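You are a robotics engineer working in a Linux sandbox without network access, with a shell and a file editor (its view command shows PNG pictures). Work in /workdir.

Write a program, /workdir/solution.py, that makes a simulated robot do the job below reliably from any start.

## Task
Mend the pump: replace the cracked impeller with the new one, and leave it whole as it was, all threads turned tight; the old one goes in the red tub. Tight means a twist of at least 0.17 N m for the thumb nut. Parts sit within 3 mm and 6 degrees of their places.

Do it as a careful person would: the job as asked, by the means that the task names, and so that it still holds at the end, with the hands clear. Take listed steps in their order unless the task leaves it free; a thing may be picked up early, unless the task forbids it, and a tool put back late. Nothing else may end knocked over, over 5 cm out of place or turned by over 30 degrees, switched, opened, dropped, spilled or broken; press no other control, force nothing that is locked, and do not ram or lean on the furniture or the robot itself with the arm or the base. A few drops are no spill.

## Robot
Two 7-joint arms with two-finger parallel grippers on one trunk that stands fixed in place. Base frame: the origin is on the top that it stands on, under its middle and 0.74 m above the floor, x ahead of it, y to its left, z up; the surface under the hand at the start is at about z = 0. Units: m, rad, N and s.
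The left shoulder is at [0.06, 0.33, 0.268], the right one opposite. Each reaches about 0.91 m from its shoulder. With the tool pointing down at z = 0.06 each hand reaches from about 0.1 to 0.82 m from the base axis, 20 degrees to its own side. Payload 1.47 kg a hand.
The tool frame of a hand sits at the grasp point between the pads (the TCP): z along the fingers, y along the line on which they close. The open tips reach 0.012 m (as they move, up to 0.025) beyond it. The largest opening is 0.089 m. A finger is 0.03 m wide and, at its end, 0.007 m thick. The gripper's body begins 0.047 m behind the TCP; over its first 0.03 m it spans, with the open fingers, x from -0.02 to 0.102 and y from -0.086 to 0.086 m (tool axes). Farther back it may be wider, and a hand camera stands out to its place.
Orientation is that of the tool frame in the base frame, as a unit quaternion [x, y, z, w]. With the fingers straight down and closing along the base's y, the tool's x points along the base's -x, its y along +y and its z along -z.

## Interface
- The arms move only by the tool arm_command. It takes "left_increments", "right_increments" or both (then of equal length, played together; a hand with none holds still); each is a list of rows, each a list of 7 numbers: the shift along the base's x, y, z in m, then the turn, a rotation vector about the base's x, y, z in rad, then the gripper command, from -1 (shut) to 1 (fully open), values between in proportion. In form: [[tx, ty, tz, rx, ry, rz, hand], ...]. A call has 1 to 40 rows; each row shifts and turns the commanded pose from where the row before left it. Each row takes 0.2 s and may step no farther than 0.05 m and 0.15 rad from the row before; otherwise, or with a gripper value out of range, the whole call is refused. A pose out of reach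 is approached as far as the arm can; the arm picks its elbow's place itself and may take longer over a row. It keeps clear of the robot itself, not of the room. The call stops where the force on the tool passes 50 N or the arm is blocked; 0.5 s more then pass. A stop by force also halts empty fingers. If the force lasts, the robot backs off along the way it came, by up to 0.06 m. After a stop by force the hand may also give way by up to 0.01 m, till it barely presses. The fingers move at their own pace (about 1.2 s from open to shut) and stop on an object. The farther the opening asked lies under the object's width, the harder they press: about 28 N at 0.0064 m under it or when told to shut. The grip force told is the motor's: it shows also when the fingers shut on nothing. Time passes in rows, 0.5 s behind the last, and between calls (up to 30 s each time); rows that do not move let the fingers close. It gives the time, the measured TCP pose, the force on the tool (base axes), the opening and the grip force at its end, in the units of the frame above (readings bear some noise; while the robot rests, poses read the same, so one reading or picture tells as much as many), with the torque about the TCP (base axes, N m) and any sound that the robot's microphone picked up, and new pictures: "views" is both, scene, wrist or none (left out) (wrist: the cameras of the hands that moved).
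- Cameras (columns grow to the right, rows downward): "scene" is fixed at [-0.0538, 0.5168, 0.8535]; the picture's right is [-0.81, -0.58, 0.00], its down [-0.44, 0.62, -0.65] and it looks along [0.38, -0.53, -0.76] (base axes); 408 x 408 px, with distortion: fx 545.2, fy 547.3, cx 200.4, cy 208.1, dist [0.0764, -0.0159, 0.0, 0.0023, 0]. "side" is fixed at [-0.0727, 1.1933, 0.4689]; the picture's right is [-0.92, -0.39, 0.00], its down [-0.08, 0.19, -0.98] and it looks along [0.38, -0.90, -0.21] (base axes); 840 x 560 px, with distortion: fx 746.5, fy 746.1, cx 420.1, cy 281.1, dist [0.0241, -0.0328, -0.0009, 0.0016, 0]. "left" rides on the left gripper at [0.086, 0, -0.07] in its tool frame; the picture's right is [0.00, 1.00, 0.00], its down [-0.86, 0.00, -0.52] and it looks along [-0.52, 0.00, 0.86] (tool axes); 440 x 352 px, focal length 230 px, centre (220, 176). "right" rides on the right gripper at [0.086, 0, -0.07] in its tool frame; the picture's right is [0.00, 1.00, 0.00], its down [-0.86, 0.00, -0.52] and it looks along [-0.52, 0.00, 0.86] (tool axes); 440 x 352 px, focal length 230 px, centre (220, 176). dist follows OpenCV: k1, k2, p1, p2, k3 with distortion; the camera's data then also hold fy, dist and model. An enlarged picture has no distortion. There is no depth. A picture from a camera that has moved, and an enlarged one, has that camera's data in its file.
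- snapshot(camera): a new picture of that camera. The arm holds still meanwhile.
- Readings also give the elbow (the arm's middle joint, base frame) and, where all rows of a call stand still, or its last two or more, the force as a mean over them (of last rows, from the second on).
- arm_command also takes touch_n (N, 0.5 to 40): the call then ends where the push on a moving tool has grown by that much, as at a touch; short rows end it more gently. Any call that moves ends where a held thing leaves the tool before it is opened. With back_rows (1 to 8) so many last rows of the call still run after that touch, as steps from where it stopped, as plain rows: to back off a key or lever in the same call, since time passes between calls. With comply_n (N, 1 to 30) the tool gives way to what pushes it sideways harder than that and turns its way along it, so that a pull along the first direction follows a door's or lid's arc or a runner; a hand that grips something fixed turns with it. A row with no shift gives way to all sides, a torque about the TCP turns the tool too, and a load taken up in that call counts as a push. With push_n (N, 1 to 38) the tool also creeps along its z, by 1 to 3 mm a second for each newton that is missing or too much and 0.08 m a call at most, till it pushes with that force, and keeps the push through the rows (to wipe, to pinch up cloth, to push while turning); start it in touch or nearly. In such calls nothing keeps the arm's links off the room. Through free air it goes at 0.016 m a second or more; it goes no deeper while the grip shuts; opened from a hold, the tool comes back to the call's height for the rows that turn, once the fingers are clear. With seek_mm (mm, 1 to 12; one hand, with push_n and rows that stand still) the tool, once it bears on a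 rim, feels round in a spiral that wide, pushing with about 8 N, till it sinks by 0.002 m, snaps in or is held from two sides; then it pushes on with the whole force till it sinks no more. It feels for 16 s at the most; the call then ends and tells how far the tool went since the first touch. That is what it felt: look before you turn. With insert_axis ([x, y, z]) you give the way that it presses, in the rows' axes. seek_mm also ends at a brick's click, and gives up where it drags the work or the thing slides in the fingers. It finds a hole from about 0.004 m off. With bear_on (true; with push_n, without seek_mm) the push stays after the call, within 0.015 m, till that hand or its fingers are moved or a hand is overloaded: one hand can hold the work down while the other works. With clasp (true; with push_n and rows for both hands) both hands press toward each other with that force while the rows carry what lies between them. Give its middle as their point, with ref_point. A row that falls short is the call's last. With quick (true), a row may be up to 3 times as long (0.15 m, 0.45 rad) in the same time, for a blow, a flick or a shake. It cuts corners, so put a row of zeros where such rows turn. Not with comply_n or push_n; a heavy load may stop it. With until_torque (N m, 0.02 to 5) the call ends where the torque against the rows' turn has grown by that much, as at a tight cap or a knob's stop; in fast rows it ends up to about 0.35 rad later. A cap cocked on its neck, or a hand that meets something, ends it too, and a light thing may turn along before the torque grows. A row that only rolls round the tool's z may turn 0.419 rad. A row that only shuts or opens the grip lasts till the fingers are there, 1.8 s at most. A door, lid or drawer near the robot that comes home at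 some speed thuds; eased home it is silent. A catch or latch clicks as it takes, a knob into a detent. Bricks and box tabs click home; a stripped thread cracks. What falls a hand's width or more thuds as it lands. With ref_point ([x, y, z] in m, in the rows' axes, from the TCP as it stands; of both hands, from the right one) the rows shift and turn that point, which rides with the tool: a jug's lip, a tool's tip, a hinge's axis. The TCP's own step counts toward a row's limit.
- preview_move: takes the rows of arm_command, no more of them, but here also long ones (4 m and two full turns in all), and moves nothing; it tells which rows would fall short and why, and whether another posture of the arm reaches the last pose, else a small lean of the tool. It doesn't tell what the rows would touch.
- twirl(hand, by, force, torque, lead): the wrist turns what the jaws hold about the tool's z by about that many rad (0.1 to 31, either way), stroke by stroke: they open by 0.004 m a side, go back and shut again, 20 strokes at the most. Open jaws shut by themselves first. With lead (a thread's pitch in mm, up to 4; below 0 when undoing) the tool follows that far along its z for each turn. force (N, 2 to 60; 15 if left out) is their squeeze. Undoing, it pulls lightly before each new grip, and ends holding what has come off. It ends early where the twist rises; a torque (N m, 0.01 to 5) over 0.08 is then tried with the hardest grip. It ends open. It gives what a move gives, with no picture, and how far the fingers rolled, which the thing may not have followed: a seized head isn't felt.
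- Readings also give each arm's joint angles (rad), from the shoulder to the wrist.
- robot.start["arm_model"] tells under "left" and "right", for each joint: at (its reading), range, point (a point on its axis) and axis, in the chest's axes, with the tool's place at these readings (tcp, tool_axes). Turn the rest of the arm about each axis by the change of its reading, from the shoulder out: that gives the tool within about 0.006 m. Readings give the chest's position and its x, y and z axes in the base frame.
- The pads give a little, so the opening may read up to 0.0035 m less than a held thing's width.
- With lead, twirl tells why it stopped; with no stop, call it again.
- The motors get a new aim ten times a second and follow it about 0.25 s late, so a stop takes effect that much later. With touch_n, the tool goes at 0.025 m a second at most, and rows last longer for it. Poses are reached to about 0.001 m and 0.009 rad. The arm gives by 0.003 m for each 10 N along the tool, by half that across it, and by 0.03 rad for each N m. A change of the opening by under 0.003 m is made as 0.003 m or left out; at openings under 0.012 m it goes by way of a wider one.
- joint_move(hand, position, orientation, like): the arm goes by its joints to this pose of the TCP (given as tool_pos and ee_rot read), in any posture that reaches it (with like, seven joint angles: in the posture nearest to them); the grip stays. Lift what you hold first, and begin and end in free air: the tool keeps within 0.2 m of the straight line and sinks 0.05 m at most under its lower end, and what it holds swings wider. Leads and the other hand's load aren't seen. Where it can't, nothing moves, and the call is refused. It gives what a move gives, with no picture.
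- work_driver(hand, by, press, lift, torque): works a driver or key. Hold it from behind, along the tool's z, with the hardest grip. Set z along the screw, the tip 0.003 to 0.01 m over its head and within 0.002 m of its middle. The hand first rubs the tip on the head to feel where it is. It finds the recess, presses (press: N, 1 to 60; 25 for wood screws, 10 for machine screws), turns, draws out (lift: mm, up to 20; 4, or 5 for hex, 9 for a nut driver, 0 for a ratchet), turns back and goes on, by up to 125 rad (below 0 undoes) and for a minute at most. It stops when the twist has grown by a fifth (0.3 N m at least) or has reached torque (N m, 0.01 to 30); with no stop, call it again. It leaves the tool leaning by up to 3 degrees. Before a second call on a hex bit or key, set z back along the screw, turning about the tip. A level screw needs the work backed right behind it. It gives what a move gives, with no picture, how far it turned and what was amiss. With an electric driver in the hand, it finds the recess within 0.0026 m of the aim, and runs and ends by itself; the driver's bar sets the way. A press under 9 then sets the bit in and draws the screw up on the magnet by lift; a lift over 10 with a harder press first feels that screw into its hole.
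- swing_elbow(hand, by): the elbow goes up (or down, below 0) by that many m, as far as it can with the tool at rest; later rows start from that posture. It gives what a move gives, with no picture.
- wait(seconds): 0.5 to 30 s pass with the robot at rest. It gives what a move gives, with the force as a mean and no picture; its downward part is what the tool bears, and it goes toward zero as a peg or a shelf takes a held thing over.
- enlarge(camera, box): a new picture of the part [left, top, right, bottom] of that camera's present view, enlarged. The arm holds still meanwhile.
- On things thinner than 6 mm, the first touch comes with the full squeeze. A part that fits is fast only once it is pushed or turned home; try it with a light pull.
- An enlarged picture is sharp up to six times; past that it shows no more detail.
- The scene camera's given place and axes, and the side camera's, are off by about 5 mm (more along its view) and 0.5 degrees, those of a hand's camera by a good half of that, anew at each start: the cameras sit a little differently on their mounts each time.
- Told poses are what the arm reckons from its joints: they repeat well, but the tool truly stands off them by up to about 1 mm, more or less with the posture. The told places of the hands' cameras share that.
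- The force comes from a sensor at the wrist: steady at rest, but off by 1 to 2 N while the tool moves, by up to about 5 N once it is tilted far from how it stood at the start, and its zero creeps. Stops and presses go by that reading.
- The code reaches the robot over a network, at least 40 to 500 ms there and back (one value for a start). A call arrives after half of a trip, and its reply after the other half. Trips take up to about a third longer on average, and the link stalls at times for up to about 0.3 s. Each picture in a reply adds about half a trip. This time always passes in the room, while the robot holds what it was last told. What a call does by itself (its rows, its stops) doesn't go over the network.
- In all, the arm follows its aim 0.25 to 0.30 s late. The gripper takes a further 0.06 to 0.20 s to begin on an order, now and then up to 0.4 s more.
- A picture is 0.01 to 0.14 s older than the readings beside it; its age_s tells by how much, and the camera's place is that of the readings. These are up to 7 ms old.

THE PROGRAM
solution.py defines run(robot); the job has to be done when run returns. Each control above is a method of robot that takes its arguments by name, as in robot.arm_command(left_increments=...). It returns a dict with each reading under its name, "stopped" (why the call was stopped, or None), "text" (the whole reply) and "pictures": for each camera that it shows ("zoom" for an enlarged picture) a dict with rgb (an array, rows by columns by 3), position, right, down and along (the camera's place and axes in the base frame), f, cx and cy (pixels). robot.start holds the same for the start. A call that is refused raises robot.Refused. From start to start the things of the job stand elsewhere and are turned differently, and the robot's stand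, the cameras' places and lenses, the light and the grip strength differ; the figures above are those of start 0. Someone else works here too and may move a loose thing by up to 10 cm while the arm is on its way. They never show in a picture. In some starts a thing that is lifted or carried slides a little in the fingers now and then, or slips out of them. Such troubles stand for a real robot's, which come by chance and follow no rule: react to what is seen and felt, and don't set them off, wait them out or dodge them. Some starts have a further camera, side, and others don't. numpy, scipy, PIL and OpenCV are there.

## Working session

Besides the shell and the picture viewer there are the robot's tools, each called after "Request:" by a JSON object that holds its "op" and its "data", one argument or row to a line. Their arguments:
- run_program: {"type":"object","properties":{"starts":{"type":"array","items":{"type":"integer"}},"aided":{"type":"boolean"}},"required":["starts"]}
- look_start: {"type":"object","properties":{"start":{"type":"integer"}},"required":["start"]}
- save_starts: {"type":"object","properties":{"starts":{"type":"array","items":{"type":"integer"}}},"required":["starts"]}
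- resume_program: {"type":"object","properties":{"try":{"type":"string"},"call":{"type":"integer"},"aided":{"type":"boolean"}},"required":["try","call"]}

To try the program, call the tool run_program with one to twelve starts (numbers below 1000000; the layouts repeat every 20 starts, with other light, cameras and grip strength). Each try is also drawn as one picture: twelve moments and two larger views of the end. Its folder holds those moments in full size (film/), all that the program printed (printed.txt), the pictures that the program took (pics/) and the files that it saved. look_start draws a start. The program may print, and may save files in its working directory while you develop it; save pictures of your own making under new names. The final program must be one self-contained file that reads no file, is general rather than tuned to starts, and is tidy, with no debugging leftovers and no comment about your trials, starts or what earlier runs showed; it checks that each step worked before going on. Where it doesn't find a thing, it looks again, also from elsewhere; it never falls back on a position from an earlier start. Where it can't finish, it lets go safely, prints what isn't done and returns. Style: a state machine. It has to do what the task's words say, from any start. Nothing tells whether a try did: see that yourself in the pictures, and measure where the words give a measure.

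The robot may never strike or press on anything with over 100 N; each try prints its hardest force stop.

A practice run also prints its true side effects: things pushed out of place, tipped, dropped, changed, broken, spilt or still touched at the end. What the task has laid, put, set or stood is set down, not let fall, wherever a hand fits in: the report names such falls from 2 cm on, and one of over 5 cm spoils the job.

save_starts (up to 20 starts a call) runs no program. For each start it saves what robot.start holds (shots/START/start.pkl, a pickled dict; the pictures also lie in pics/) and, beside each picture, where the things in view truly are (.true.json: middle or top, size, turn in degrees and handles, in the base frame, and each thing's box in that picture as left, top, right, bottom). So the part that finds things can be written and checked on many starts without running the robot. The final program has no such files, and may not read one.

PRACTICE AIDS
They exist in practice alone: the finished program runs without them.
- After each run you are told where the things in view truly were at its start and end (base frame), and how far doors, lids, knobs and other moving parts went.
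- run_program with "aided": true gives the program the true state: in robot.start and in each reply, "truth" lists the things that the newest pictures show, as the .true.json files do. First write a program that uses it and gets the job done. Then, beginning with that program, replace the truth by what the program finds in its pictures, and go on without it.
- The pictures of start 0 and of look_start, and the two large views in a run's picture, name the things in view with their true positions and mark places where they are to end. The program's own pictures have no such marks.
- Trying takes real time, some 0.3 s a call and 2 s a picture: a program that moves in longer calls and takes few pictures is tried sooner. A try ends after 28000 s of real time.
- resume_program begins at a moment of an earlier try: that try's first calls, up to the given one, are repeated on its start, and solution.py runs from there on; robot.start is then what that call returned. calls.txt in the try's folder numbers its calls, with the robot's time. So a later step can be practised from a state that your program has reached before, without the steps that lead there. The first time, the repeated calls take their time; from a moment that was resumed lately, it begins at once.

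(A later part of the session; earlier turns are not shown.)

```bash
cd /workdir && sed -n 420,860p prog.py
```

```text
            self.leaflet_foot = np.vstack([self.leaflet_foot, foot])

    def leaflet_posts(self):
        if not len(self.leaflet_foot):
            return []
        slope, offset = np.polyfit(self.leaflet_foot[:, 1], self.leaflet_foot[:, 0], 1)
        along, back = unit(np.array([slope, 1.0])), unit(np.array([1.0, -slope]))
        seen = (self.leaflet_foot[:, :2] - [offset, 0]) @ along
        unseen = max(LEAFLET_WIDTH - np.ptp(seen), 0.01)
        return [(*([offset, 0] + run * along + (0.45 * z + 0.01) * back), 0.016, z + 0.015)
                for run in np.arange(seen.min() - unseen, seen.max() + unseen, 0.02)
                for z in np.arange(0.0, 0.27, 0.028)]

    def pump_posts(self):
        if self.pump is None:
            return []
        x, y, _ = self.pump
        return ([(x, y, 0.10, 0.008), (x, y, 0.078, 0.087), (x, y, 0.036, 0.105), (x, y, 0.021, 0.14)]
                + [(*nut[:2], 0.013, NUT.seat) for nut in pump_features(*self.pump)[:3]])

    def tub_posts(self):
        if self.tub is None:
            return []
        middle, turn = self.tub
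        corners = np.array([(1, 1, 0), (-1, 1, 0), (-1, -1, 0), (1, -1, 0)]) * [*TUB_SIZE, 0] / 2
        corners = middle + spin(turn).apply(corners)
        return [(x, y, 0.006, TUB_RIM) for a, b in zip(corners, np.roll(corners, 1, axis=0))
                for x, y, _ in np.linspace(a, b, 12)]

    def in_tub(self, point, margin):
        middle, turn = self.tub
        return bool(np.all(np.abs(spin(-turn).apply(point - middle)[:2]) < np.array(TUB_SIZE) / 2 - margin))

    def posts(self, parts=(), pump=True):
        posts = self.robot_posts + self.leaflet_posts() + self.tub_posts() + self.spoilt_spots
        posts += [(*part.place[:2], part.kind.radius, part.place[2]) for part in parts]
        return np.array(posts + (self.pump_posts() if pump else []))

    def room(self, posts):
        """For each cell, how far the table is bare and free around it."""
        bare = cv2.morphologyEx(self.bare.astype(np.uint8), cv2.MORPH_CLOSE, np.ones((2, 2), np.uint8))
        for x, y, radius, _ in posts:
            bare[apart(self.cells, (x, y)) < radius] = 0
        return cv2.distanceTransform(np.pad(bare, 1), cv2.DIST_L2, 5)[1:-1, 1:-1] * self.CELL


# ------------------------------------------------------------------------ arm

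class Arm:
    """One arm. Its aim is the commanded (x, y, z, yaw, lean)."""

    def __init__(self, robot, side):
        self.robot, self.side = robot, side
        self.reply = robot.start
        self.shoulder = (np.array(robot.start['arm_model'][side]['point'][0])
                         + robot.start['chest position'])[:2]
        self.aim = np.r_[self.tcp, 0.0, 0.0]
        self.opening = FULL_OPENING
        self.load = None
        self.mount = np.zeros(6)
        self.lens = dict(robot.start['pictures'][side])
        self.lens['position'] = self.to_tool(self.lens['position'])
        for axis in ('right', 'down', 'along'):
            self.lens[axis] = self.rotation.inv().apply(np.array(self.lens[axis]))

    def reading(self, name):
        return np.array(self.reply[f'{self.side}_{name}'])

    @property
    def tcp(self):
        return self.reading('tool_pos')

    @property
    def rotation(self):
        return Rotation.from_quat(self.reading('ee_rot'))

    @property
    def yaw(self):
        x, y, _ = self.rotation.apply([0, 1, 0])
        return self.aim[3] + wrap(np.arctan2(-x, y) - self.aim[3])

    def to_tool(self, point):
        return self.rotation.inv().apply(point - self.tcp)

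    def from_tool(self, point):
        return self.tcp + self.rotation.apply(point)

    def yaw_range(self, point, margin=0.0):
        """The least and the greatest yaw that the wrist allows with the hand over this point."""
        def bearing(p):
            return np.arctan2(p[1] - self.shoulder[1], p[0] - self.shoulder[0])

        sense = -np.sign(self.shoulder[1])
        middle = self.yaw + sense * self.reading('joint angles')[6] + bearing(point) - bearing(self.tcp)
        return middle - WRIST_LIMIT + margin, middle + WRIST_LIMIT - margin

    def take_posture(self, point, joints):
        self.reply = self.robot.joint_move(hand=self.side, position=list(point),
                                           orientation=attitude(0.0).as_quat().tolist(), like=joints)
        self.aim = np.r_[point, 0.0, 0.0]
        if np.linalg.norm(self.tcp - point) > 0.02:
            raise Trouble(f'the {self.side} arm did not reach its posture')

    def move(self, point=None, yaw=None, lean=None, opening=None, step=0.04, roll=0.41, rest=0, **guard):
        """Set the fingers, go straight to a pose and rest some rows; True if the guard ended it."""
        start, goal = self.aim.copy(), self.aim.copy()
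        for index, value in ((slice(3), point), (3, yaw), (4, lean)):
            if value is not None:
                goal[index] = value
        way = goal - start
        rolling = np.abs(way[[0, 1, 2, 4]]).max() < 5e-5 and goal[4] == 0
        count = int(np.ceil(max(np.linalg.norm(way[:3]) / step,
                                np.hypot(*way[3:]) / (roll if rolling else 0.14)) - 1e-3))
        poses = [np.r_[pose[:3].round(4), pose[3:].round(3)] for pose in np.linspace(start, goal, count + 1)]
        rows = [[*(b - a)[:3], *(attitude(*b[3:]) * attitude(*a[3:]).inv()).as_rotvec()]
                for a, b in itertools.pairwise(poses)] + [[0.0] * 6] * rest
        if opening is not None and opening != self.opening:
            self.opening = opening
            rows.insert(0, [0.0] * 6)
        stopped = self.play(rows, guard)
        self.aim = poses[-1]
        if stopped and 'the measured one' in stopped + self.reply['text']:
            self.aim[:4] = np.r_[self.tcp, self.yaw_near(start[3], goal[3])]
        elif stopped:
            weights = np.array([1, 1, 1, 0.01, 0]) * way
            got = np.r_[self.tcp, self.yaw_near(start[3], goal[3]), 0] - start
            self.aim = start + way * np.clip(got @ weights / max(way @ weights, 1e-12), 0, 1)
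        if self.load and self.reading('opening') < self.load.kind.width - 6 * MM:
            raise Trouble(f'the {self.load.name} is not in the hand')
        if stopped and (not guard or 'left the tool' in stopped):
            raise Trouble(f'the arm was stopped: {stopped}')
        if np.linalg.norm(self.tcp - self.aim[:3]) > 0.012:
            self.aim[:4] = np.r_[self.tcp, self.yaw]
            raise Trouble('the arm fell short of its aim')
        return bool(stopped)

    def yaw_near(self, first, last):
        middle = (first + last) / 2
        return middle + wrap(self.yaw - middle)

    def play(self, rows, guard):
        grip = min(2 * self.opening / FULL_OPENING - 1, 1.0)
        for first in range(0, len(rows), 40):
            chunk = [[round(float(value), 5) for value in (*row, grip)] for row in rows[first:first + 40]]
            self.reply = self.robot.arm_command(**{f'{self.side}_increments': chunk}, **guard)
            if self.reply['stopped']:
                return self.reply['stopped']
        return None

    def move_to_height(self, z, **options):
        return self.move(at_height(self.aim, z), **options)

    def feel_down(self, z, force=4, step=2 * MM):
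        """Go down to this height at most; True at a touch."""
        return self.move_to_height(z, step=step, touch_n=force)

    def settle(self, point, yaw=None, tolerance=0.4 * MM):
        """Go to a pose, and correct the aim until the hand is read to be there."""
        self.move(point, yaw)
        yaw = self.aim[3]
        for _ in range(4):
            if abs(self.yaw - yaw) > 0.012:
                self.aim[3] = self.yaw
            elif apart(self.tcp, point) < tolerance and abs(self.tcp[2] - point[2]) < 1 * MM:
                return
            self.aim[:3] += 0.7 * (self.tcp - point)
            self.move(point, yaw)

    def snapshot(self):
        return View(self.robot.snapshot(camera=self.side)['pictures'][self.side], self.mount)

    def close_up(self, point, half):
        """An enlarged picture that reaches `half` to each side of the point."""
        lens = dict(self.lens, position=self.from_tool(self.lens['position']))
        lens.update({axis: self.rotation.apply(lens[axis]) for axis in ('right', 'down', 'along')})
        whole = View(lens, self.mount)
        size = np.array(whole.rgb.shape[1::-1])
        span = size * np.clip(2 * half / whole.pixel_size(point) / size[1], 1 / 6, 1)
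        corner = np.clip(whole.pixels(point) - span / 2, 0, size - span)
        box = [int(round(edge)) for edge in (*corner, *(corner + span))]
        return View(self.robot.enlarge(camera=self.side, box=box)['pictures']['zoom'], self.mount)


# -------------------------------------------------------------- state machine

class State(enum.Enum):
    SURVEY = enum.auto()
    MEASURE_PUMP = enum.auto()
    CHOOSE = enum.auto()
    UNSCREW = enum.auto()
    LIFT_OUT = enum.auto()
    SET_ASIDE = enum.auto()
    DISCARD = enum.auto()
    PICK_UP = enum.auto()
    FIT = enum.auto()
    SCREW_ON = enum.auto()
    FINAL_CHECK = enum.auto()
    RECOVER = enum.auto()
    DONE = enum.auto()


class Job:
    """Each state has a method of its name, which returns the next state."""

    def __init__(self, robot):
        self.robot = robot
        self.arm, self.other = Arm(robot, 'right'), Arm(robot, 'left')
        self.bench = Bench([self.arm.shoulder, self.other.shoulder])
        self.nuts = [Part(f'thumb nut {n}', NUT, 'brass', Where.SEATED) for n in (1, 2, 3)]
        self.cover = Part('cover', COVER, 'blue', Where.SEATED)
        self.plate = Part('inlet plate', PLATE, 'pale', Where.SEATED)
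        self.old = Part('cracked impeller', IMPELLER, 'brown', Where.SEATED)
        self.new = Part('new impeller', IMPELLER, 'pale', Where.ASIDE)
        self.parts = self.nuts + [self.cover, self.plate, self.old, self.new]
        self.part = None
        self.grip_turn = 0.0
        self.table = None
        self.measured = False

    def run(self):
        state, troubles = State.SURVEY, 0
        while state is not State.DONE:
            try:
                state = getattr(self, state.name.lower())()
            except (Trouble, self.robot.Refused) as trouble:
                print(f'{state.name}: {trouble}')
                troubles += 1
                state = State.RECOVER
                if troubles > TROUBLES_ALLOWED:
                    return self.give_up('too many steps went wrong')
            except Hopeless as reason:
                return self.give_up(reason)
        print('The pump is mended and the cracked impeller is in the tub.')

    # ---- states

    def survey(self):
        """Stand the left arm aside and find the pump, the tub, the new impeller and free room."""
        self.other.take_posture((0.30, 0.50, SURVEY_HEIGHT), [0.9, -1.0, -0.7, 1.9, -0.6, 2.0, -2.9])
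        self.arm.take_posture((0.30, 0.0, SURVEY_HEIGHT), [0.9, -0.1, 0.0, 1.6, 0.0, 1.6, -2.2])
        views = []
        for x, y, yaw in SURVEY_POSES:
            views.append(self.look_from(np.array([x, y, SURVEY_HEIGHT]), yaw))
            if self.table is None:
                self.table = views[0].table_colour()
            if len(views) <= 2:
                self.bench.note_table(views[-1], self.table)
            if self.bench.pump is None:
                self.bench.pump = find_pump(views[-1], self.table)
            if len(views) < 2 or self.bench.pump is None:
                continue
            for view in views:
                self.note_tub(view)
                for place in self.candidates(view, self.new)[:1]:
                    self.new.place = place
            if self.bench.tub is not None and self.new.place is not None:
                return State.MEASURE_PUMP
        raise Hopeless('the pump, the tub or the new impeller was not found')

    def measure_pump(self):
        """Look at the nuts and the spout from all round: that places the pump and the camera."""
        arm, pump = self.arm, self.bench.pump
        middle = at_height(pump, NUT.seat)
        least, most = self.roll_range(at_height(pump, 0.185), FULL_OPENING)
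        self.travel(at_height(pump, 0.24), most)
        views = []
        for yaw, z in zip(np.linspace(most, max(least, most - 0.75 * TURN), 4), (0.24, 0.185, 0.185, 0.21)):
            arm.move(yaw=yaw)
            arm.move_to_height(z)
            views.append(arm.close_up(middle, 0.065))
        for search in (12 * MM, 3 * MM):
            sightings = []
            for view, (index, guess) in itertools.product(views, enumerate(pump_features(*pump))):
                place, score = view.fit_top(NUT if index < 3 else COVER, guess, search)
                if score > GOOD_FIT:
                    sightings.append((view, index, view.pixels(place)))
            if len(sightings) < 9:
                raise Trouble('the pump is not where it seemed to be')
            mount, pump, misfit = fit_mount(sightings, arm.mount, pump)
        if misfit > 0.6 * MM:
            raise Trouble('the views of the pump do not agree')
        arm.mount, self.bench.pump, self.measured = mount, pump, True
        for part, seat in zip(self.nuts + [self.cover], pump_features(*pump)):
            part.place, part.seat = seat, seat
        for part in (self.plate, self.old, self.new):
            part.seat = at_height(pump, part.kind.seat)
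        self.plate.place, self.old.place = self.plate.seat, self.old.seat
        self.cover.turn = self.cover.seat_turn = pump[2]
        return State.CHOOSE

    def choose(self):
        """Decide from the places of the parts what comes next."""
        if not self.measured:
            return State.SURVEY
        if self.arm.load:
            self.part = self.arm.load
            if self.part is self.old:
                return State.DISCARD
            return State.FIT if self.part is self.next_to_fit() else State.SET_ASIDE
        for self.part in self.parts:
            if self.part.where is Where.ASTRAY:
                return State.PICK_UP
        if self.old.where is not Where.IN_TUB:
            for self.part in self.nuts + [self.cover, self.plate, self.old]:
                if self.part.where is Where.SEATED:
                    return State.UNSCREW if self.part.kind is NUT else State.LIFT_OUT
            return State.PICK_UP
        for self.part in self.nuts:
            if self.part.where is Where.SEATED and not self.part.tight:
                return State.SCREW_ON
        self.part = self.next_to_fit()
        return State.PICK_UP if self.part else State.FINAL_CHECK

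    def unscrew(self):
        """Turn a nut off in strokes, until a light pull finds it free."""
        arm, nut = self.arm, self.part
        self.reach_round_seated(nut)
        least, most = self.roll_range(arm.tcp, NUT.opening)
        nut.tight = False
        turned = 0.0
        while turned < 12 * TURN:
            arm.move(yaw=least, opening=NUT.opening)
            arm.settle(nut.place + NUT.tcp_above * UP, tolerance=0.6 * MM)
            slack = self.weigh()
            arm.move(yaw=most, opening=0.0)
            self.check_grip(nut)
            turned += most - least
            rise = min(PITCH * turned / TURN, NUT_LOOSE_RISE)
            nut.place = nut.seat + rise * UP
            if turned > 5.5 * TURN:
                z = arm.aim[2]
                arm.move_to_height(z + 4 * MM, rest=2)
                if slack - arm.reading('mean force')[2] < 3.0:
                    self.take_hold(nut, arm.to_tool(at_height(nut.seat, arm.tcp[2] - NUT.tcp_above)))
                    return self.draw_off(nut)
                arm.move_to_height(z)
        raise Trouble(f'the {nut.name} does not come off')

    def lift_out(self):
        """Take the cover, the inlet plate or an impeller off the pump."""
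        part = self.part
        self.reach_round_seated(part)
        if part is self.old:
            self.new.seat, self.new.seat_turn, self.new.seat_yaw = part.seat, part.turn, part.seat_yaw
        self.grasp(part)
        if part is self.cover and self.plate.where is Where.SEATED:
            self.free_from_plate()
        return self.draw_off(part)

    def set_aside(self):
        """Stand the held part on a free piece of the table."""
        part = self.part
        spot, yaw = self.free_spot(part)
        self.travel(at_height(spot, TRAVEL_HEIGHT), yaw)
        if not self.lower_onto(part, 0.0):
            self.bench.spoilt_spots.append((spot[0], spot[1], part.kind.radius + 0.02, 0.05))
            raise Trouble(f'something is in the way under the {part.name}')
        self.let_go(part, Where.ASIDE)
        return State.CHOOSE

    def discard(self):
        """Stand the cracked impeller in the tub."""
        self.find_tub()
        spot = at_height(self.bench.tub[0], TUB_FLOOR + IMPELLER.height + IMPELLER.tcp_above)
        self.travel(at_height(spot, TRAVEL_HEIGHT), self.best_yaw(spot, IMPELLER.opening, self.arm.yaw))
        if not self.lower_onto(self.old, TUB_FLOOR):
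            raise Trouble('the cracked impeller met something above the floor of the tub')
        self.let_go(self.old, Where.IN_TUB)
        self.check_tub()
        return State.CHOOSE

    def pick_up(self):
        """Find a loose part, wherever it is by now, and take it."""
        arm, part = self.arm, self.part
        self.search(part)
        self.reach_round(part)
        self.grasp(part)
        arm.move_to_height(arm.aim[2] + HOVER)
        return State.CHOOSE

    def fit(self):
        """Put the held part on its stud, its shaft or its seat."""
        arm, part, kind = self.arm, self.part, self.part.kind
        yaw = self.fitting_yaw(part)
        self.travel(at_height(part.seat, TRAVEL_HEIGHT), yaw)
        waiting = kind.entry + kind.tcp_above + 7 * MM
        arm.move_to_height(waiting)
        home = part.seat[2] + (NUT_LOOSE_RISE if kind is NUT else 0.0)
        nudges = [np.zeros(3)] + [r * heading(a) for r in (0.7 * MM, 1.4 * MM)
                                  for a in (0, np.pi, np.pi / 2, -np.pi / 2)]
        for nudge in nudges:
            if not self.measure_in_hand(part):
                print(f'The {part.name} has shifted in the fingers; taking it anew.')
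                return State.SET_ASIDE
            if part is self.cover:
                yaw = arm.yaw + wrap(part.seat_turn - part.turn, kind.period)
            arm.settle(at_height(part.seat + nudge - attitude(yaw).apply(part.in_hand), waiting), yaw)
            touched = arm.feel_down(home + kind.tcp_above - 4 * MM, force=5)
            if touched and arm.tcp[2] - kind.tcp_above < home + 2 * MM:
                break
            arm.move_to_height(waiting, step=0.01)
        else:
            print(f'The {part.name} does not go on; taking it anew.')
            return State.SET_ASIDE
        arm.load = None
        arm.move(opening=kind.opening)
        part.where, part.place = Where.SEATED, at_height(part.seat, home)
        if kind is not NUT:
            self.check_seated(part)
            arm.move_to_height(TRAVEL_HEIGHT)
        return State.CHOOSE

    def screw_on(self):
        """Run a nut down its stud in strokes, and tighten it."""
        arm, nut = self.arm, self.part
        if np.linalg.norm(arm.tcp - nut.place) > 0.02:
            self.reach_round(nut, self.seat_yaw(nut), search=3 * MM)
        least, most = self.roll_range(arm.tcp, NUT.opening)
        turned = 0.0
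        while True:
            if turned > 12 * TURN:
                nut.where = Where.ASTRAY
                raise Trouble(f'the {nut.name} does not take on its thread')
            arm.move(yaw=most, opening=NUT.opening)
            arm.settle(nut.place + NUT.tcp_above * UP, tolerance=0.6 * MM)
            arm.move_to_height(arm.aim[2] - 1 * MM, opening=0.0)
            self.check_grip(nut)
            near_home = nut.place[2] - nut.seat[2] < 2.5 * PITCH
            snug = arm.move(yaw=least, roll=0.22 if near_home else 0.41, until_torque=SNUG_TORQUE)
            turned += most - arm.aim[3]
            nut.place = at_height(nut.seat, max(nut.place[2] - PITCH * (most - arm.aim[3]) / TURN, nut.seat[2]))
            if snug:
                break
        self.tighten(nut)
        return State.CHOOSE

    def final_check(self):
        """Try each nut once more, look into the tub and stand clear."""
        for nut in self.nuts:
            self.reach_round(nut, nut.seat_yaw, search=3 * MM)
            self.tighten(nut)
```

```bash
cd /workdir && sed -n 860,1300p prog.py; cat w/wrap.py; cat solution.py
```

```text
            self.tighten(nut)
        self.check_tub()
        self.stand_clear()
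        return State.DONE

    def recover(self):
        """After a trouble: see what the hand holds, and get it into free air."""
        arm, part = self.arm, self.arm.load
        if part and arm.reading('opening') < part.kind.width - 6 * MM:
            part.where, part.place = Where.ASTRAY, at_height(arm.tcp, part.kind.height)
            arm.load = None
        elif not part and arm.opening == 0.0:
            arm.move(opening=min(float(arm.reading('opening')) + 0.01, FULL_OPENING))
        arm.move_to_height(max(arm.aim[2], TRAVEL_HEIGHT), step=0.02)
        return State.CHOOSE

    def give_up(self, reason):
        """Set down what is held, stand clear and tell what is left undone."""
        steps = [self.recover, self.stand_clear]
        if self.arm.load:
            self.part = self.arm.load
            steps[1:1] = [self.set_aside, self.recover]
        for step in steps:
            try:
                step()
            except (Trouble, Hopeless, self.robot.Refused) as trouble:
                print(f'While letting go: {trouble}')
        print(f'Not finished: {reason}.')
        for part in self.parts:
            if part.where is not (Where.IN_TUB if part is self.old else Where.SEATED):
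                print(f'Not done: the {part.name} is {part.where.value}.')
            elif part.kind is NUT and self.measured and not part.tight:
                print(f'Not done: the {part.name} is not known to be tight.')

    # ---- planning

    def next_to_fit(self):
        if self.old.where is not Where.IN_TUB:
            return None
        order = [self.new, self.plate, self.cover] + self.nuts
        return next((part for part in order if part.where is not Where.SEATED), None)

    def posts(self, but=None, pump=True):
        loose = [part for part in self.parts
                 if part is not but and part.where is Where.ASIDE and part.place is not None]
        return self.bench.posts(loose, pump)

    def best_yaw(self, tcp, opening, wish, but=None, pump=True):
        """A yaw for the hand at this place: with room round it, and else near the wished one."""
        posts = self.posts(but, pump)
        least, most = self.arm.yaw_range(tcp, margin=0.35)
        yaws = wish + np.arange(-48, 49) * TURN / 16
        yaws = yaws[(least < yaws) & (yaws < most)]
        room = np.array([hand_gap(posts, tcp, yaw, opening) for yaw in yaws])
        return yaws[(np.minimum(room, 0.02) - 0.002 * np.abs(wrap(yaws - wish))).argmax()]

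    def seat_yaw(self, part):
        """A yaw for working at a part's seat."""
        tcp = part.seat + part.kind.tcp_above * UP
        if part.kind is NUT:
            return np.mean(self.roll_range(tcp, NUT.opening))
        return self.best_yaw(tcp, part.kind.opening, self.bench.pump[2], pump=False)

    def fitting_yaw(self, part):
        """The yaw that brings the held part to the pump turned as its seat asks."""
        tcp, kind = part.seat + part.kind.tcp_above * UP, part.kind
        if kind is NUT:
            return self.seat_yaw(part)
        if kind is PLATE:
            return self.best_yaw(tcp, kind.opening, self.arm.yaw + part.seat_turn - part.turn, pump=False)
        posts = self.posts(pump=False)
        least, most = self.arm.yaw_range(tcp, margin=0.15)
        exact = self.arm.yaw + part.seat_turn - part.turn
        yaws = [yaw for yaw in exact + np.arange(-8, 9) * kind.period if least < yaw < most]
        wish = exact if part is self.cover else part.seat_yaw
        return max(yaws, key=lambda yaw: min(hand_gap(posts, tcp, yaw, kind.opening), 0.01)
                   - 0.001 * abs(wrap(yaw - wish)))

    def roll_range(self, tcp, opening):
        """The ends of the widest range of yaws through which the hand can roll here."""
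        posts = self.posts(pump=False)
        yaws = np.linspace(*self.arm.yaw_range(tcp), 60)
        runs = itertools.groupby(yaws, lambda yaw: hand_gap(posts, tcp, yaw, opening) > 0.015)
        widest = max((list(run) for free, run in runs if free), key=len, default=[0.0])
        if widest[-1] - widest[0] < 0.8:
            raise Hopeless('there is no room to turn the hand')
        return widest[0], widest[-1]

    def free_spot(self, part):
        """A bare spot near the pump for a part, and the hand's yaw there."""
        cells, posts = self.bench.cells, self.posts()
        room = self.bench.room(posts) - part.kind.radius
        reach = apart(cells, self.arm.shoulder)
        way = apart(cells, self.bench.pump)
        fits = (room > 0.025) & (0.26 < reach) & (reach < 0.62) & (way > 0.16) & (cells[..., 0] > 0.13)
        cost = way - 4 * np.minimum(room, 0.055)
        for spot in cells[fits][cost[fits].argsort()][::7]:
            tcp = at_height(spot, part.kind.height + part.kind.tcp_above)
            yaw = self.best_yaw(tcp, part.kind.opening, self.arm.yaw)
            if hand_gap(posts, tcp, yaw, part.kind.opening) > 0.018:
                return spot, yaw
        raise Hopeless(f'there is no room on the table for the {part.name}')

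    # ---- moving

    def travel(self, tcp, yaw, opening=None):
        """Go up, across and down to a pose, turning the hand where there is room for that."""
        arm, posts = self.arm, self.posts()
        first, last = arm.aim[:4], np.r_[tcp, yaw]
        routes = [[last], [np.r_[first[:3], yaw], last], [np.r_[tcp, first[3]], last],
                  [np.r_[OPEN_SPACE, first[3]], np.r_[OPEN_SPACE, yaw], last]]
        lowest = max(TRAVEL_HEIGHT, min(first[2], tcp[2]))

        def room(plan):
            z, route = plan
            poses = np.vstack([np.linspace(a, b, 12) for a, b in itertools.pairwise([first] + route)])
            return min(0.015, *(hand_gap(posts, at_height(pose, z), pose[3], 0.06) for pose in poses[1:-1]))

        z, route = max(itertools.product(lowest + np.array([0.0, 0.05, 0.12]), routes), key=room)
        if arm.aim[2] < z:
            arm.move_to_height(z)
        for pose in route:
            arm.move(at_height(pose, max(z, tcp[2])), pose[3], opening=opening)
        arm.move(tcp)

    def stand_clear(self):
        spot = np.array([0.30, -0.15, 0.36])
        self.travel(spot, self.best_yaw(spot, FULL_OPENING, 0.0))

    def reach_round(self, part, yaw=None, search=12 * MM):
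        """Bring the open fingers down round an upright part, measuring it on the way."""
        arm, kind = self.arm, part.kind
        grip_height = kind.tcp_above * UP
        if yaw is not None:
            self.travel(part.place + grip_height + HOVER * UP, yaw, kind.opening)
            if not self.measure(part, search):
                raise Trouble(f'the {part.name} is not seen where it should be')
        arm.settle(part.place + grip_height + HOVER * UP, tolerance=0.6 * MM)
        if arm.feel_down(part.place[2] + kind.tcp_above, step=5 * MM):
            raise Trouble(f'a finger met something at the {part.name}')
        if not self.measure(part, 3 * MM, turn=False):
            raise Trouble(f'the {part.name} is not between the fingers')
        arm.settle(part.place + grip_height)

    def reach_round_seated(self, part):
        """Reach round a part in the pump, and keep what is measured there as its seat."""
        whole = np.array_equal(part.place, part.seat)
        self.reach_round(part, self.seat_yaw(part), search=4 * MM)
        if whole:
            part.seat, part.seat_turn, part.seat_yaw = part.place, part.turn, self.arm.yaw

    def grasp(self, part):
        self.arm.move(opening=0.0, rest=1)
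        self.check_grip(part)
        self.take_hold(part, self.arm.to_tool(part.place) * [1, 0, 1])

    def check_grip(self, part):
        if abs(self.arm.reading('opening') - part.kind.width) > 4 * MM:
            raise Trouble(f'the fingers did not close on the {part.name}')

    def take_hold(self, part, in_hand):
        self.arm.load, part.where, part.in_hand = part, Where.HELD, in_hand
        self.grip_turn = part.turn - self.arm.yaw

    def free_from_plate(self):
        """The inlet plate may cling to the cover: keep it just over its seat until it lets go."""
        arm = self.arm
        z = arm.aim[2]
        for _ in range(40):
            arm.move_to_height(z + 4.5 * MM, step=5 * MM)
            if self.plate_is_seated():
                arm.move_to_height(z + 14 * MM, step=5 * MM)
                if self.plate_is_seated():
                    return
                arm.move_to_height(z + 4.5 * MM, step=5 * MM)
            self.robot.wait(seconds=20)
        raise Trouble('the inlet plate clings to the cover')

    def draw_off(self, part):
        """Draw the held part straight up off the pump."""
        kind = part.kind
        self.arm.move_to_height(kind.entry + kind.tcp_above + 6 * MM, step=4 * MM)
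        self.arm.move_to_height(TRAVEL_HEIGHT)
        return State.CHOOSE

    def lower_onto(self, part, floor):
        """Lower the held part until it stands; False if it does so at another height than the floor's."""
        standing = floor + part.kind.height + part.kind.tcp_above
        self.arm.move_to_height(standing + 0.055)
        if not self.arm.feel_down(standing + 0.012, step=5 * MM):
            self.arm.feel_down(standing - 0.012, force=3)
        return self.arm.tcp[2] - standing < 0.014

    def let_go(self, part, where):
        arm = self.arm
        floor = TUB_FLOOR if where is Where.IN_TUB else 0.0
        part.place = at_height(arm.from_tool(part.in_hand), floor + part.kind.height)
        part.turn = arm.yaw + self.grip_turn
        arm.load, part.where = None, where
        arm.move_to_height(arm.aim[2] + HOVER, opening=part.kind.opening, step=0.015)

    def weigh(self):
        """The upward force read with the hand at rest."""
        return self.arm.reading('force')[2]

    def tighten(self, nut):
        """Turn a nut that is run down on, in small steps, until it bears the full twist."""
        arm = self.arm
        nut.tight = False
        least, most = self.roll_range(arm.tcp, NUT.opening)
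        arm.move(yaw=np.clip(nut.seat_yaw, min(least + 1.6, most), most), opening=NUT.opening)
        arm.settle(nut.seat + NUT.tcp_above * UP)
        self.check_seated(nut)
        slack = arm.reading('wrist_torque')[2]
        arm.move(opening=0.0, rest=1)
        self.check_grip(nut)
        twists = [0.0]
        while twists[-1] < TIGHT_TORQUE and arm.aim[3] > least + 0.1:
            if len(twists) > 5 and twists[-1] > LEAST_TORQUE and twists[-1] < twists[-5] + 0.015:
                break
            arm.move(yaw=arm.aim[3] - (0.07 if twists[-1] < 0.12 else 0.03), rest=1)
            twists.append(arm.reading('wrist_torque')[2] - slack)
        arm.move_to_height(arm.aim[2] + HOVER, opening=NUT.opening, step=0.015)
        if max(twists) < LEAST_TORQUE:
            raise Trouble(f'the {nut.name} bore only {max(twists):.2f} N m')
        print(f'The {nut.name} is tight: {max(twists):.2f} N m.')
        nut.tight, nut.place = True, nut.seat

    # ---- looking

    def look_from(self, tcp, yaw):
        self.travel(tcp, self.best_yaw(tcp, FULL_OPENING, yaw), None if self.arm.load else FULL_OPENING)
        return self.arm.snapshot()

    def views_round(self, point):
        """Pictures from over a point, and then from all round the table."""
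        yield self.look_from(at_height(point, 0.25), self.best_yaw(at_height(point, 0.1), 0.05, self.arm.yaw))
        yield self.look_from(at_height(point, 0.33), self.arm.yaw + np.pi)
        for x, y, yaw in SURVEY_POSES:
            yield self.look_from(np.array([x, y, SURVEY_HEIGHT]), yaw)

    def in_sight(self, view, point, posts):
        return gaps(np.linspace(point, view.eye, 60)[:45], posts).min() > 0

    def note_tub(self, view):
        """Keep the tub's place if the picture shows all of it."""
        for middle, area, pixels in view.blobs(view.mask('red', self.table), TUB_RIM / 2)[:1]:
            rim = view.on_level(pixels, TUB_RIM * 0.65)[:, :2].astype(np.float32)
            (x, y), sides, degrees = cv2.minAreaRect(rim)
            whole = pixels.min() > 1 and np.all(pixels.max(axis=0) < np.array(view.rgb.shape[1::-1]) - 2)
            if whole and np.abs(np.sort(sides) - np.sort(TUB_SIZE) - 0.004).max() < 0.016:
                turn = np.radians(degrees + (90 if sides[0] < sides[1] else 0))
                self.bench.tub = np.array([x, y, 0.0]), turn
                return True
        return False

    def find_tub(self):
        """Look for the tub until it is seen from close above, and return that picture."""
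        for _ in range(3):
            view = next((view for view in self.views_round(self.bench.tub[0]) if self.note_tub(view)), None)
            if view is None:
                break
            if apart(self.arm.tcp, self.bench.tub[0]) < 0.04:
                return view
        raise Hopeless('the tub was not found')

    def check_tub(self):
        view = self.find_tub()
        brown = view.blobs(view.mask('brown', self.table), TUB_FLOOR + 0.01)
        if not any(area > 5e-4 and self.bench.in_tub(middle, 0.015) for middle, area, _ in brown):
            self.old.where = Where.ASTRAY
            raise Trouble('the cracked impeller is not seen in the tub')

    def candidates(self, view, part):
        """Places where the picture shows something like this loose part, the likeliest first."""
        kind, posts = part.kind, self.posts(but=part)
        footprint = np.pi * kind.profile[:, 0].max() ** 2
        places = [(at_height(middle, kind.height), area)
                  for middle, area, _ in view.blobs(view.mask(part.colour, self.table), 0.4 * kind.height)
                  if 0.25 < area / footprint < 3 and self.in_sight(view, middle, posts)
                  and 0.03 < middle[0] < 0.68 and abs(middle[1]) < 0.6 and apart(middle, view.eye) < 0.45]
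        if part.place is None:
            return [place for place, area in sorted(places, key=lambda found: abs(found[1] - footprint))]
        return sorted((place for place, _ in places), key=lambda place: apart(place, part.place))

    def search(self, part):
        """Find a loose part, and end with the hand over it, turned for the grasp."""
        kind = part.kind
        for view in self.views_round(part.place):
            self.note_tub(view)
            for place in self.candidates(view, part)[:2]:
                tcp = place + kind.tcp_above * UP
                wish = self.arm.yaw if kind is NUT else part.seat_yaw + part.turn - part.seat_turn
                self.travel(tcp + HOVER * UP, self.best_yaw(tcp, kind.opening, wish, but=part), kind.opening)
                known, part.place = part.place, place
                if self.measure(part, 12 * MM):
                    return
                part.place = known
        raise Hopeless(f'the {part.name} was not found')

    def measure(self, part, search, turn=True):
        """Measure an upright part from close by; False if it is not at its place."""
        kind = part.kind
        with_marks = turn and kind.marks is not None
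        view = self.arm.close_up(part.place - (0.015 * UP if with_marks else 0),
                                 search + (kind.radius if with_marks else kind.width / 2 + 6 * MM))
        place, score = view.fit_top(kind, part.place, search)
        if score < GOOD_FIT:
            return False
        part.place = place
        if with_marks:
            part.turn = view.fit_marks(kind, place, part.turn)[1]
        return True

    def measure_in_hand(self, part):
        """Measure where the held part is in the hand; False if it has shifted since the grasp."""
        arm, kind = self.arm, part.kind
        expected = arm.from_tool(part.in_hand)
        place, score = arm.close_up(expected, kind.width / 2 + 9 * MM).fit_top(kind, expected, 4 * MM)
        if score < GOOD_FIT or apart(place, expected) > 1.2 * MM:
            return False
        part.in_hand = arm.to_tool(place)
        if part is self.cover:
            view = arm.close_up(place - 0.03 * UP, 0.055)
            place, part.turn, score = view.fit_marks(kind, place, arm.yaw + self.grip_turn)
        return True

    def plate_is_seated(self):
        """With the cover raised a little: does the plate's pale rim show on the dark casing?"""
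        facing = self.arm.yaw + np.pi
        arcs = np.array([circle(self.plate.seat - 18 * MM * UP, radius, facing - 0.7, facing + 0.7)[0]
                         for radius in np.array([32.6, 33.0, 33.4, 33.8, 34.2, 34.6, 36.5]) * MM])
        view = self.arm.close_up(arcs.mean(axis=(0, 1)), 0.025)
        red, _, blue = view.sample(view.rgb, arcs).transpose(2, 0, 1)
        pale = (red[:-1] > 1.7 * np.median(red[-1]) + 8) & (red[:-1] > 0.8 * blue[:-1])
        return pale.any(axis=0).mean() > 0.25

    def check_seated(self, part):
        """With the fingers open round a part: see that it sits as it did in the whole pump."""
        part.place = part.seat
        if not self.measure(part, 5 * MM, turn=False) or apart(part.place, part.seat) > 1.8 * MM:
            part.where = Where.ASTRAY
            raise Trouble(f'the {part.name} does not sit in its place')
        part.place = part.seat


def run(robot):
    Job(robot).run()
"""Development harness: runs prog.py with a log of every call, state and fit."""
import sys, importlib.util, shutil, traceback, pickle, time
import numpy as np
np.set_printoptions(linewidth=200, suppress=True, precision=4)
def load():
    shutil.copy('/workdir/prog.py', 'prog_used.py')
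    spec = importlib.util.spec_from_file_location('prog', 'prog_used.py'); P = importlib.util.module_from_spec(spec); sys.modules['prog']=P; spec.loader.exec_module(P); return P
class Spy:
    def __init__(s, robot, log): s._r = robot; s._log = log; s.start = robot.start; s.Refused = robot.Refused; s.n = 0; s.truth = []; s.clock = 0
    def __getattr__(s, name):
        def call(**kw):
            r = getattr(s._r, name)(**kw); s.n += 1
            if 'truth' in r and r.get('pictures'):
                s.truth = [t for t in r['truth'] if 'centre' in t]
            if 'right_tool_pos' in r:
                s.clock = r['clock']; h = 'left' if 'left_increments' in kw or kw.get('hand') == 'left' else 'right'
                rows = kw.get(h + '_increments', [])
                known = ('clock', 'left_', 'right_', 'chest', 'left joints allow', 'right joints allow')
                extra = ' | '.join(l for l in r['text'].split('\n') if not l.startswith(known))
                extra = extra.replace("the commanded pose now lies on the row's line, as far along as the tool got", '').replace('the force on the tool changed by as much as was asked', 'touch')
                d = np.sum(rows, 0)[:6] if rows else np.zeros(6)
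                from scipy.spatial.transform import Rotation as R
                y = R.from_quat(r[h + '_ee_rot']).apply([0, 1, 0])
                s._log(f"  #{s.n} {h[0]} t={r['clock']:.0f} n={len(rows)} d={np.round(d[:3]*1e3,1).tolist()},{d[5]:.2f} p={r[h+'_tool_pos']} yaw={np.arctan2(-y[0],y[1]):.3f} F={r[h+'_force']} Tz={r[h+'_wrist_torque'][2]} o={r[h+'_opening']} gf={r[h+'_gripper_force']} j3={r[h+'_joint angles'][2]} j7={r[h+'_joint angles'][6]} {extra}")
            else:
                s._log(f"  #{s.n} {name} {kw.get('box','')}")
                if s.truth: s._log('     T ' + '; '.join(f"{t['name']} {t['centre']} y{t['yaw']:.0f} t{t['tilt']}" for t in s.truth if t['name'] != 'leaflet'))
            return r
        return call
def run(robot, patch=None):
    P = load(); f = open('log.txt', 'w', buffering=1)
    def log(*a): print(*a, file=f)
    spy = Spy(robot, log); said = []
    def say(*a):
        log('SAY', *a); t = ' '.join(map(str, a))
        if 'is tight' not in t: said.append(f'{spy.n}:{t[:90]}')
    P.print = say
    def trace(cls, name, show):
        fn = getattr(cls, name, None)
        if fn is None: return
        def w(self, *a, **k):
            r = fn(self, *a, **k); show(self, a, r); return r
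        setattr(cls, name, w)
    kn = lambda k: next(n for n in ('NUT', 'COVER', 'PLATE', 'IMPELLER') if getattr(P, n) is k)
    trace(P.View, 'fit_top', lambda s, a, r: log(f'     fit {kn(a[0])} {r[0]} d={np.round((r[0]-a[1])[:2]*1e3,1)} s={r[1]:.2f}'))
    trace(P.View, 'fit_marks', lambda s, a, r: log(f'     marks {kn(a[0])} d={np.round((r[0]-a[1])[:2]*1e3,1)} turn={r[1]:.3f} was={a[2]:.3f} s={r[2]:.2f}'))
    trace(P.Job, 'measure_in_hand', lambda s, a, r: log(f'     inhand {a[0].name} {np.round(a[0].in_hand*1e3,2)} {r}'))
    trace(P.Job, 'plate_is_seated', lambda s, a, r: log(f'     plate_is_seated {r}'))
    trace(P.Job, 'measure_pump', lambda s, a, r: log('     MOUNT', s.arm.mount.tolist(), s.bench.pump))
    for st in P.State:
        fn = getattr(P.Job, st.name.lower(), None)
        if fn and st.name != 'CHOOSE':
            def w(self, fn=fn, st=st):
                log(f'STATE {st.name} {self.part.name if self.part else ""} #{spy.n} t={spy.clock:.0f}'); return fn(self)
            setattr(P.Job, st.name.lower(), w)
    if patch: patch(P, spy, log)
    try: P.run(spy)
    except Exception: log(traceback.format_exc()); said.append(traceback.format_exc()[-400:])
    seen = {}
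    for t in said: seen.setdefault(t.split(':', 1)[-1], []).append(t.split(':')[0])
    print(' / '.join(f'{v[0]}{"x%d" % len(v) if len(v) > 1 else ""}:{k}' for k, v in seen.items() if 'Not done' not in k)[-500:])
import sys; sys.path.insert(0,'/workdir/w')
import wrap
def run(robot): wrap.run(robot)
```

```bash
cd /workdir && cat tools/seg.py tools/st.sh tools/ov.py dev.py; ls runs runs/033_start3 | head -80; grep -n "STATE\|SAY" runs/033_start3/log.txt | awk -F: '{print $2 $3}' | uniq | head -60
```

```text
"""seg.py run first last [truth names...] : compact log between call numbers"""
import sys,re
L=open(f'/workdir/runs/{sys.argv[1]}/log.txt').read().split('\n'); a,b=int(sys.argv[2]),int(sys.argv[3]); n=0
for l in L:
    m=re.match(r'  #(\d+)',l)
    if m: n=int(m.group(1))
    if not a<=n<=b: continue
    if l.startswith('     T '):
        t=[x for x in l[7:].split('; ') if any(k in x for k in sys.argv[4:])]
        if t: print('   T',*[re.sub(r'^\w+ ','',x).replace(', ',',') for x in t])
    elif 'enlarge' in l or 'snapshot' in l: print(l.strip().split(' [')[0],end=' ')
    else:
        l=re.sub(r' (j3|j7|gf|t)=\S+','',l).replace(', ',',').replace(' r n=',' n').replace('stopped in row','row').replace(' (right hand)','').replace('the commanded pose is now the measured one','').replace('the torque grew by the amount asked','torque')
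        print(re.sub(r'\s+',' ',l).replace('0.','.')[:190])
#!/bin/bash
# usage: st.sh run 'STATE regex' nlines  -> compact log
grep -m1 -A${3:-30} "$2" runs/$1/log.txt | grep -v "^     T " | sed -e 's/ j3=[^ ]* j7=[^ ]*//' -e 's/, /,/g' -e 's/ r t=/ t/' | cut -c1-${4:-170}
"""ov.py run cols width call call ... : the enlarged pictures of these calls with the fits of the log drawn in."""
import sys,glob,re; sys.path.insert(0,'/workdir'); sys.path.insert(0,'/workdir/w')
import numpy as np, cv2, v1, prog as P
def pictures(run):
    log=open(f'/workdir/runs/{run}/log.txt').read(); m=re.search(r'MOUNT (\[.*?\])',log)
    mount=np.array(eval(m.group(1))) if m else np.zeros(6)
    files=sorted(glob.glob(f'/workdir/runs/{run}/pics/*zoom.png'),key=lambda f:int(f.split('/')[-1].split('_')[0]))
    blocks=[b for b in re.split(r'\n(?=  #)',log) if re.match(r'  #\d+ enlarge',b)]
    return mount,{int(re.match(r'  #(\d+)',b).group(1)):(f,b) for f,b in zip(files[-len(blocks):],blocks)}
def fits(b): return [(getattr(P,k),np.array([float(x) for x in p.split()])) for k,p in re.findall(r'fit (\w+) \[(.*?)\]',b)]
def draw(im,v,pts,S,col=(0,255,0)):
    for u in (v.pixels(pts)+0.5)*S-0.5: cv2.circle(im,tuple(int(x*16) for x in u),16,col,-1,cv2.LINE_AA,4)
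def sheet(ims,cols,out='/tmp/m.png'):
    while len(ims)%cols: ims.append(np.zeros_like(ims[0]))
    cv2.imwrite(out,np.vstack([np.hstack(ims[i:i+cols]) for i in range(0,len(ims),cols)])[...,::-1])
if __name__=='__main__':
    mount,pics=pictures(sys.argv[1]); W=int(sys.argv[3]); ims=[]
    for n in map(int,sys.argv[4:]):
        f,b=pics[n]; v=P.View(v1.load(f),mount); S=W/v.rgb.shape[1]
        im=cv2.resize(v.rgb.astype(np.uint8),None,fx=S,fy=S,interpolation=cv2.INTER_CUBIC)
        for k,p in fits(b)[:1]: draw(im,v,k.top_edges(v.eye-p)[0][::2]+p,S)
        cv2.putText(im,str(n),(4,16),0,0.5,(255,0,255)); ims.append(cv2.resize(im,(W,int(W*.8))))
    sheet(ims,int(sys.argv[2]))
import numpy as np, time
from scipy.spatial.transform import Rotation as R
D=R.from_quat([0,1,0,0])
def down(yaw=0.0): return R.from_rotvec([0,0,yaw])*D
def G(w): return float(np.clip(2*w/0.089-1,-1,1))
SKIP=('chest','elbow','joint angles')
class H:
    def __init__(s,robot,hand,g=1):
        s.rb=robot; s.h=hand; s.r=robot.start; s.g=g; s.verbose=True; s.sync()
    def sync(s): s.cp=s.p; s.cq=s.q
    @property
    def p(s): return np.array(s.r[s.h+'_tool_pos'])
    @property
    def q(s): return R.from_quat(s.r[s.h+'_ee_rot'])
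    def show(s,tag):
        r=s.r; o='right' if s.h=='left' else 'left'
        known=('clock',s.h+'_',o+'_','chest',s.h+' joints allow',o+' joints allow')
        extra=[l for l in r['text'].split('\n') if not l.startswith(known)]
        e=(s.q*D.inv()).as_rotvec()
        print(f"[{tag}] t={r['clock']} p={r[s.h+'_tool_pos']} rot={np.round(e,3).tolist()} F={r[s.h+'_force']} T={r[s.h+'_wrist_torque']} o={r[s.h+'_opening']} gf={r[s.h+'_gripper_force']} j7={r[s.h+'_joint angles'][6]} st={str(r['stopped'])[:0]}",' | '.join(extra).replace('the commanded pose now lies on the row\'s line, as far along as the tool got','').replace('the force on the tool changed by as much as was asked','touch'))
    def rows(s,rows,tag='rows',**kw):
        s.r=s.rb.arm_command(**{s.h+'_increments':[[float(x) for x in r] for r in rows]},**kw)
        for r in rows: s.cp=s.cp+np.array(r[:3]); s.cq=R.from_rotvec(r[3:6])*s.cq
        if s.r['stopped'] or 'push_n' in kw or 'comply_n' in kw: s.sync()
        if s.verbose: s.show(tag)
        return s.r
    def by(s,d,w=(0,0,0),g=None,step=0.04,tag='by',**kw):
        if g is not None: s.g=g
        d=np.array(d,float); w=np.array(w,float)
        n=int(max(np.linalg.norm(d)/step,np.linalg.norm(w)/0.14))+1
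        return s.rows([[*(d/n),*(w/n),s.g]]*n,tag=tag,**kw)
    def go(s,pos,rot=D,g=None,tag='go',**kw):
        return s.by(np.array(pos)-s.cp,(rot*s.cq.inv()).as_rotvec(),g,tag=tag,**kw)
    def grip(s,g,n=1):
        s.g=g; return s.rows([[0,0,0,0,0,0,g]]*n,tag='grip')
    def call(s,name,**kw):
        t=time.time(); s.r=getattr(s.rb,name)(**kw); s.sync(); s.show(name+' %.0fs'%(time.time()-t)); return s.r
    def snap(s,cam=None): return s.rb.snapshot(camera=cam or s.h)
    def zoom(s,pt,half,cam=None):
        cam=cam or s.h
        if cam==s.h:
            M=s.q.as_matrix(); c=s.p+M@[0.086,0,-0.07]; ri=M@[0,1,0]; dn=M@[-0.856,0,-0.517]; al=M@[-0.517,0,0.856]; f,cx,cy=230,220,176; W,Hh=440,352
        else:
            pc=s.rb.snapshot(camera=cam)['pictures'][cam]
            c,ri,dn,al,f,cx,cy=[pc[k] for k in('position','right','down','along','f','cx','cy')]; Hh,W=pc['rgb'].shape[:2]
        v=np.array(pt)-c; z=v@al; u=cx+f*(v@ri)/z; w=cy+f*(v@dn)/z; hh=f*half/z
        box=[int(max(0,u-hh*1.25)),int(max(0,w-hh)),int(min(W,u+hh*1.25)),int(min(Hh,w+hh))]
        return s.rb.enlarge(camera=cam,box=box)
def truth(r,*names):
    for t in r.get('truth',[]):
        if 'centre' in t and (not names or any(n in t['name'] for n in names)): print('   ',t['name'],t['centre'],t['yaw'],t['tilt'],t['foot_top_z'])
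def undo(L,x,y):
    L.verbose=False
    L.go([x,y,0.19],g=G(0.04),rot=L.cq)
    j7=L.r[L.h+'_joint angles'][6]
    L.by([0,0,0],[0,0,-2.85-j7])
    L.go([x,y,0.131],L.cq)
    gs=G(0.021); go=G(0.033)
    for k in range(20):
        pull=k>=5
        L.rows([[0,0,0,0,0,0,gs]]+[[0,0,0,0,0,0.415,gs]]*14+([[0,0,0.003,0,0,0,gs]]+[[0,0,0,0,0,0,gs]]*2 if pull else []),tag='turn')
        L.show('turn%d'%k)
        if pull and L.r[L.h+'_mean force'][2]>-2: break
        L.rows(([[0,0,-0.003,0,0,0,gs]] if pull else [])+[[0,0,0,0,0,0,go],[0,0,0.00074,0,0,0,go]]+[[0,0,0,0,0,-0.415,go]]*14,tag='back')
    L.g=gs; L.verbose=True
    L.by([0,0,0.045])
    L.rows([[0,0,0,0,0,-0.415,gs]]*12)
def resumed(robot,g,hand='left'):
    L=H.__new__(H); L.rb=robot; L.h=hand; L.g=g; L.verbose=True
    L.r=robot.arm_command(**{hand+'_increments':[[0,0,0,0,0,0,g]]}); L.sync(); return L
def probe(L,x,y,z0,depth,offs,touch=4):
    L.verbose=False
    for dx,dy in offs:
        L.go([x+dx,y+dy,z0])
        p=L.p
        L.by([0,0,-depth],step=0.002,touch_n=touch); L.show('probe %.1f %.1f'%((p[0]-x)*1e3,(p[1]-y)*1e3))
        L.by([0,0,z0-L.p[2]],step=0.01)
    L.verbose=True
runs:
002_start2
003_start2
004_start2
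005_start2
006_start2
007_start2
008_start2
009_start2
010_start2
011_start0
011_start1
011_start10
011_start11
011_start2
011_start3
011_start4
011_start5
011_start6
011_start7
011_start8
011_start9
012_start1
012_start11
012_start13
012_start15
012_start4
012_start5
013_start1
013_start11
013_start2
014_start11
015_start11
016_start2
017_start11
018_start11
019_start11
020_start11
021_start11
022_start11
023_start11
024_start11
025_start11
026_start1
026_start11
027_start11
028_start11
029_start11
030_start11
031_start1
032_start11
033_start11
033_start3

runs/033_start3:
__pycache__
calls.txt
film
film.png
log.txt
pics
printed.txt
prog_used.py
solution.py
STATE SURVEY  #0 t=0
STATE MEASURE_PUMP  #6 t=8
STATE UNSCREW thumb nut 1 #17 t=18
STATE SET_ASIDE thumb nut 1 #51 t=99
STATE UNSCREW thumb nut 2 #56 t=109
STATE SET_ASIDE thumb nut 2 #99 t=197
STATE UNSCREW thumb nut 3 #104 t=207
STATE SET_ASIDE thumb nut 3 #144 t=293
STATE LIFT_OUT cover #149 t=309
STATE SET_ASIDE cover #168 t=334
STATE LIFT_OUT inlet plate #173 t=346
STATE SET_ASIDE inlet plate #191 t=365
STATE LIFT_OUT cracked impeller #196 t=375
STATE DISCARD cracked impeller #211 t=395
STATE PICK_UP new impeller #221 t=416
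STATE FIT new impeller #236 t=434
STATE PICK_UP inlet plate #266 t=466
STATE FIT inlet plate #278 t=481
SAY The inlet plate has shifted in the fingers; taking it anew.
STATE SET_ASIDE inlet plate #283 t=488
STATE PICK_UP inlet plate #289 t=499
STATE FIT inlet plate #307 t=519
SAY The inlet plate has shifted in the fingers; taking it anew.
STATE SET_ASIDE inlet plate #312 t=524
STATE PICK_UP inlet plate #318 t=535
STATE FIT inlet plate #334 t=553
SAY The inlet plate has shifted in the fingers; taking it anew.
STATE SET_ASIDE inlet plate #339 t=564
STATE PICK_UP inlet plate #345 t=576
STATE FIT inlet plate #362 t=596
SAY The inlet plate has shifted in the fingers; taking it anew.
STATE SET_ASIDE inlet plate #367 t=601
STATE PICK_UP inlet plate #373 t=612
STATE FIT inlet plate #385 t=626
SAY The inlet plate has shifted in the fingers; taking it anew.
STATE SET_ASIDE inlet plate #390 t=632
STATE PICK_UP inlet plate #396 t=643
STATE FIT inlet plate #412 t=661
SAY The inlet plate has shifted in the fingers; taking it anew.
STATE SET_ASIDE inlet plate #417 t=666
STATE PICK_UP inlet plate #423 t=679
STATE FIT inlet plate #439 t=697
SAY The inlet plate has shifted in the fingers; taking it anew.
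STATE SET_ASIDE inlet plate #444 t=703
STATE PICK_UP inlet plate #450 t=716
STATE FIT inlet plate #467 t=735
SAY The inlet plate has shifted in the fingers; taking it anew.
STATE SET_ASIDE inlet plate #472 t=742
STATE PICK_UP inlet plate #478 t=753
STATE FIT inlet plate #491 t=768
SAY The inlet plate has shifted in the fingers; taking it anew.
STATE SET_ASIDE inlet plate #496 t=774
STATE PICK_UP inlet plate #502 t=786
STATE FIT inlet plate #515 t=801
SAY The inlet plate has shifted in the fingers; taking it anew.
STATE SET_ASIDE inlet plate #520 t=808
STATE PICK_UP inlet plate #526 t=819
STATE FIT inlet plate #542 t=837
SAY The inlet plate has shifted in the fingers; taking it anew.
STATE SET_ASIDE inlet plate #547 t=843
```

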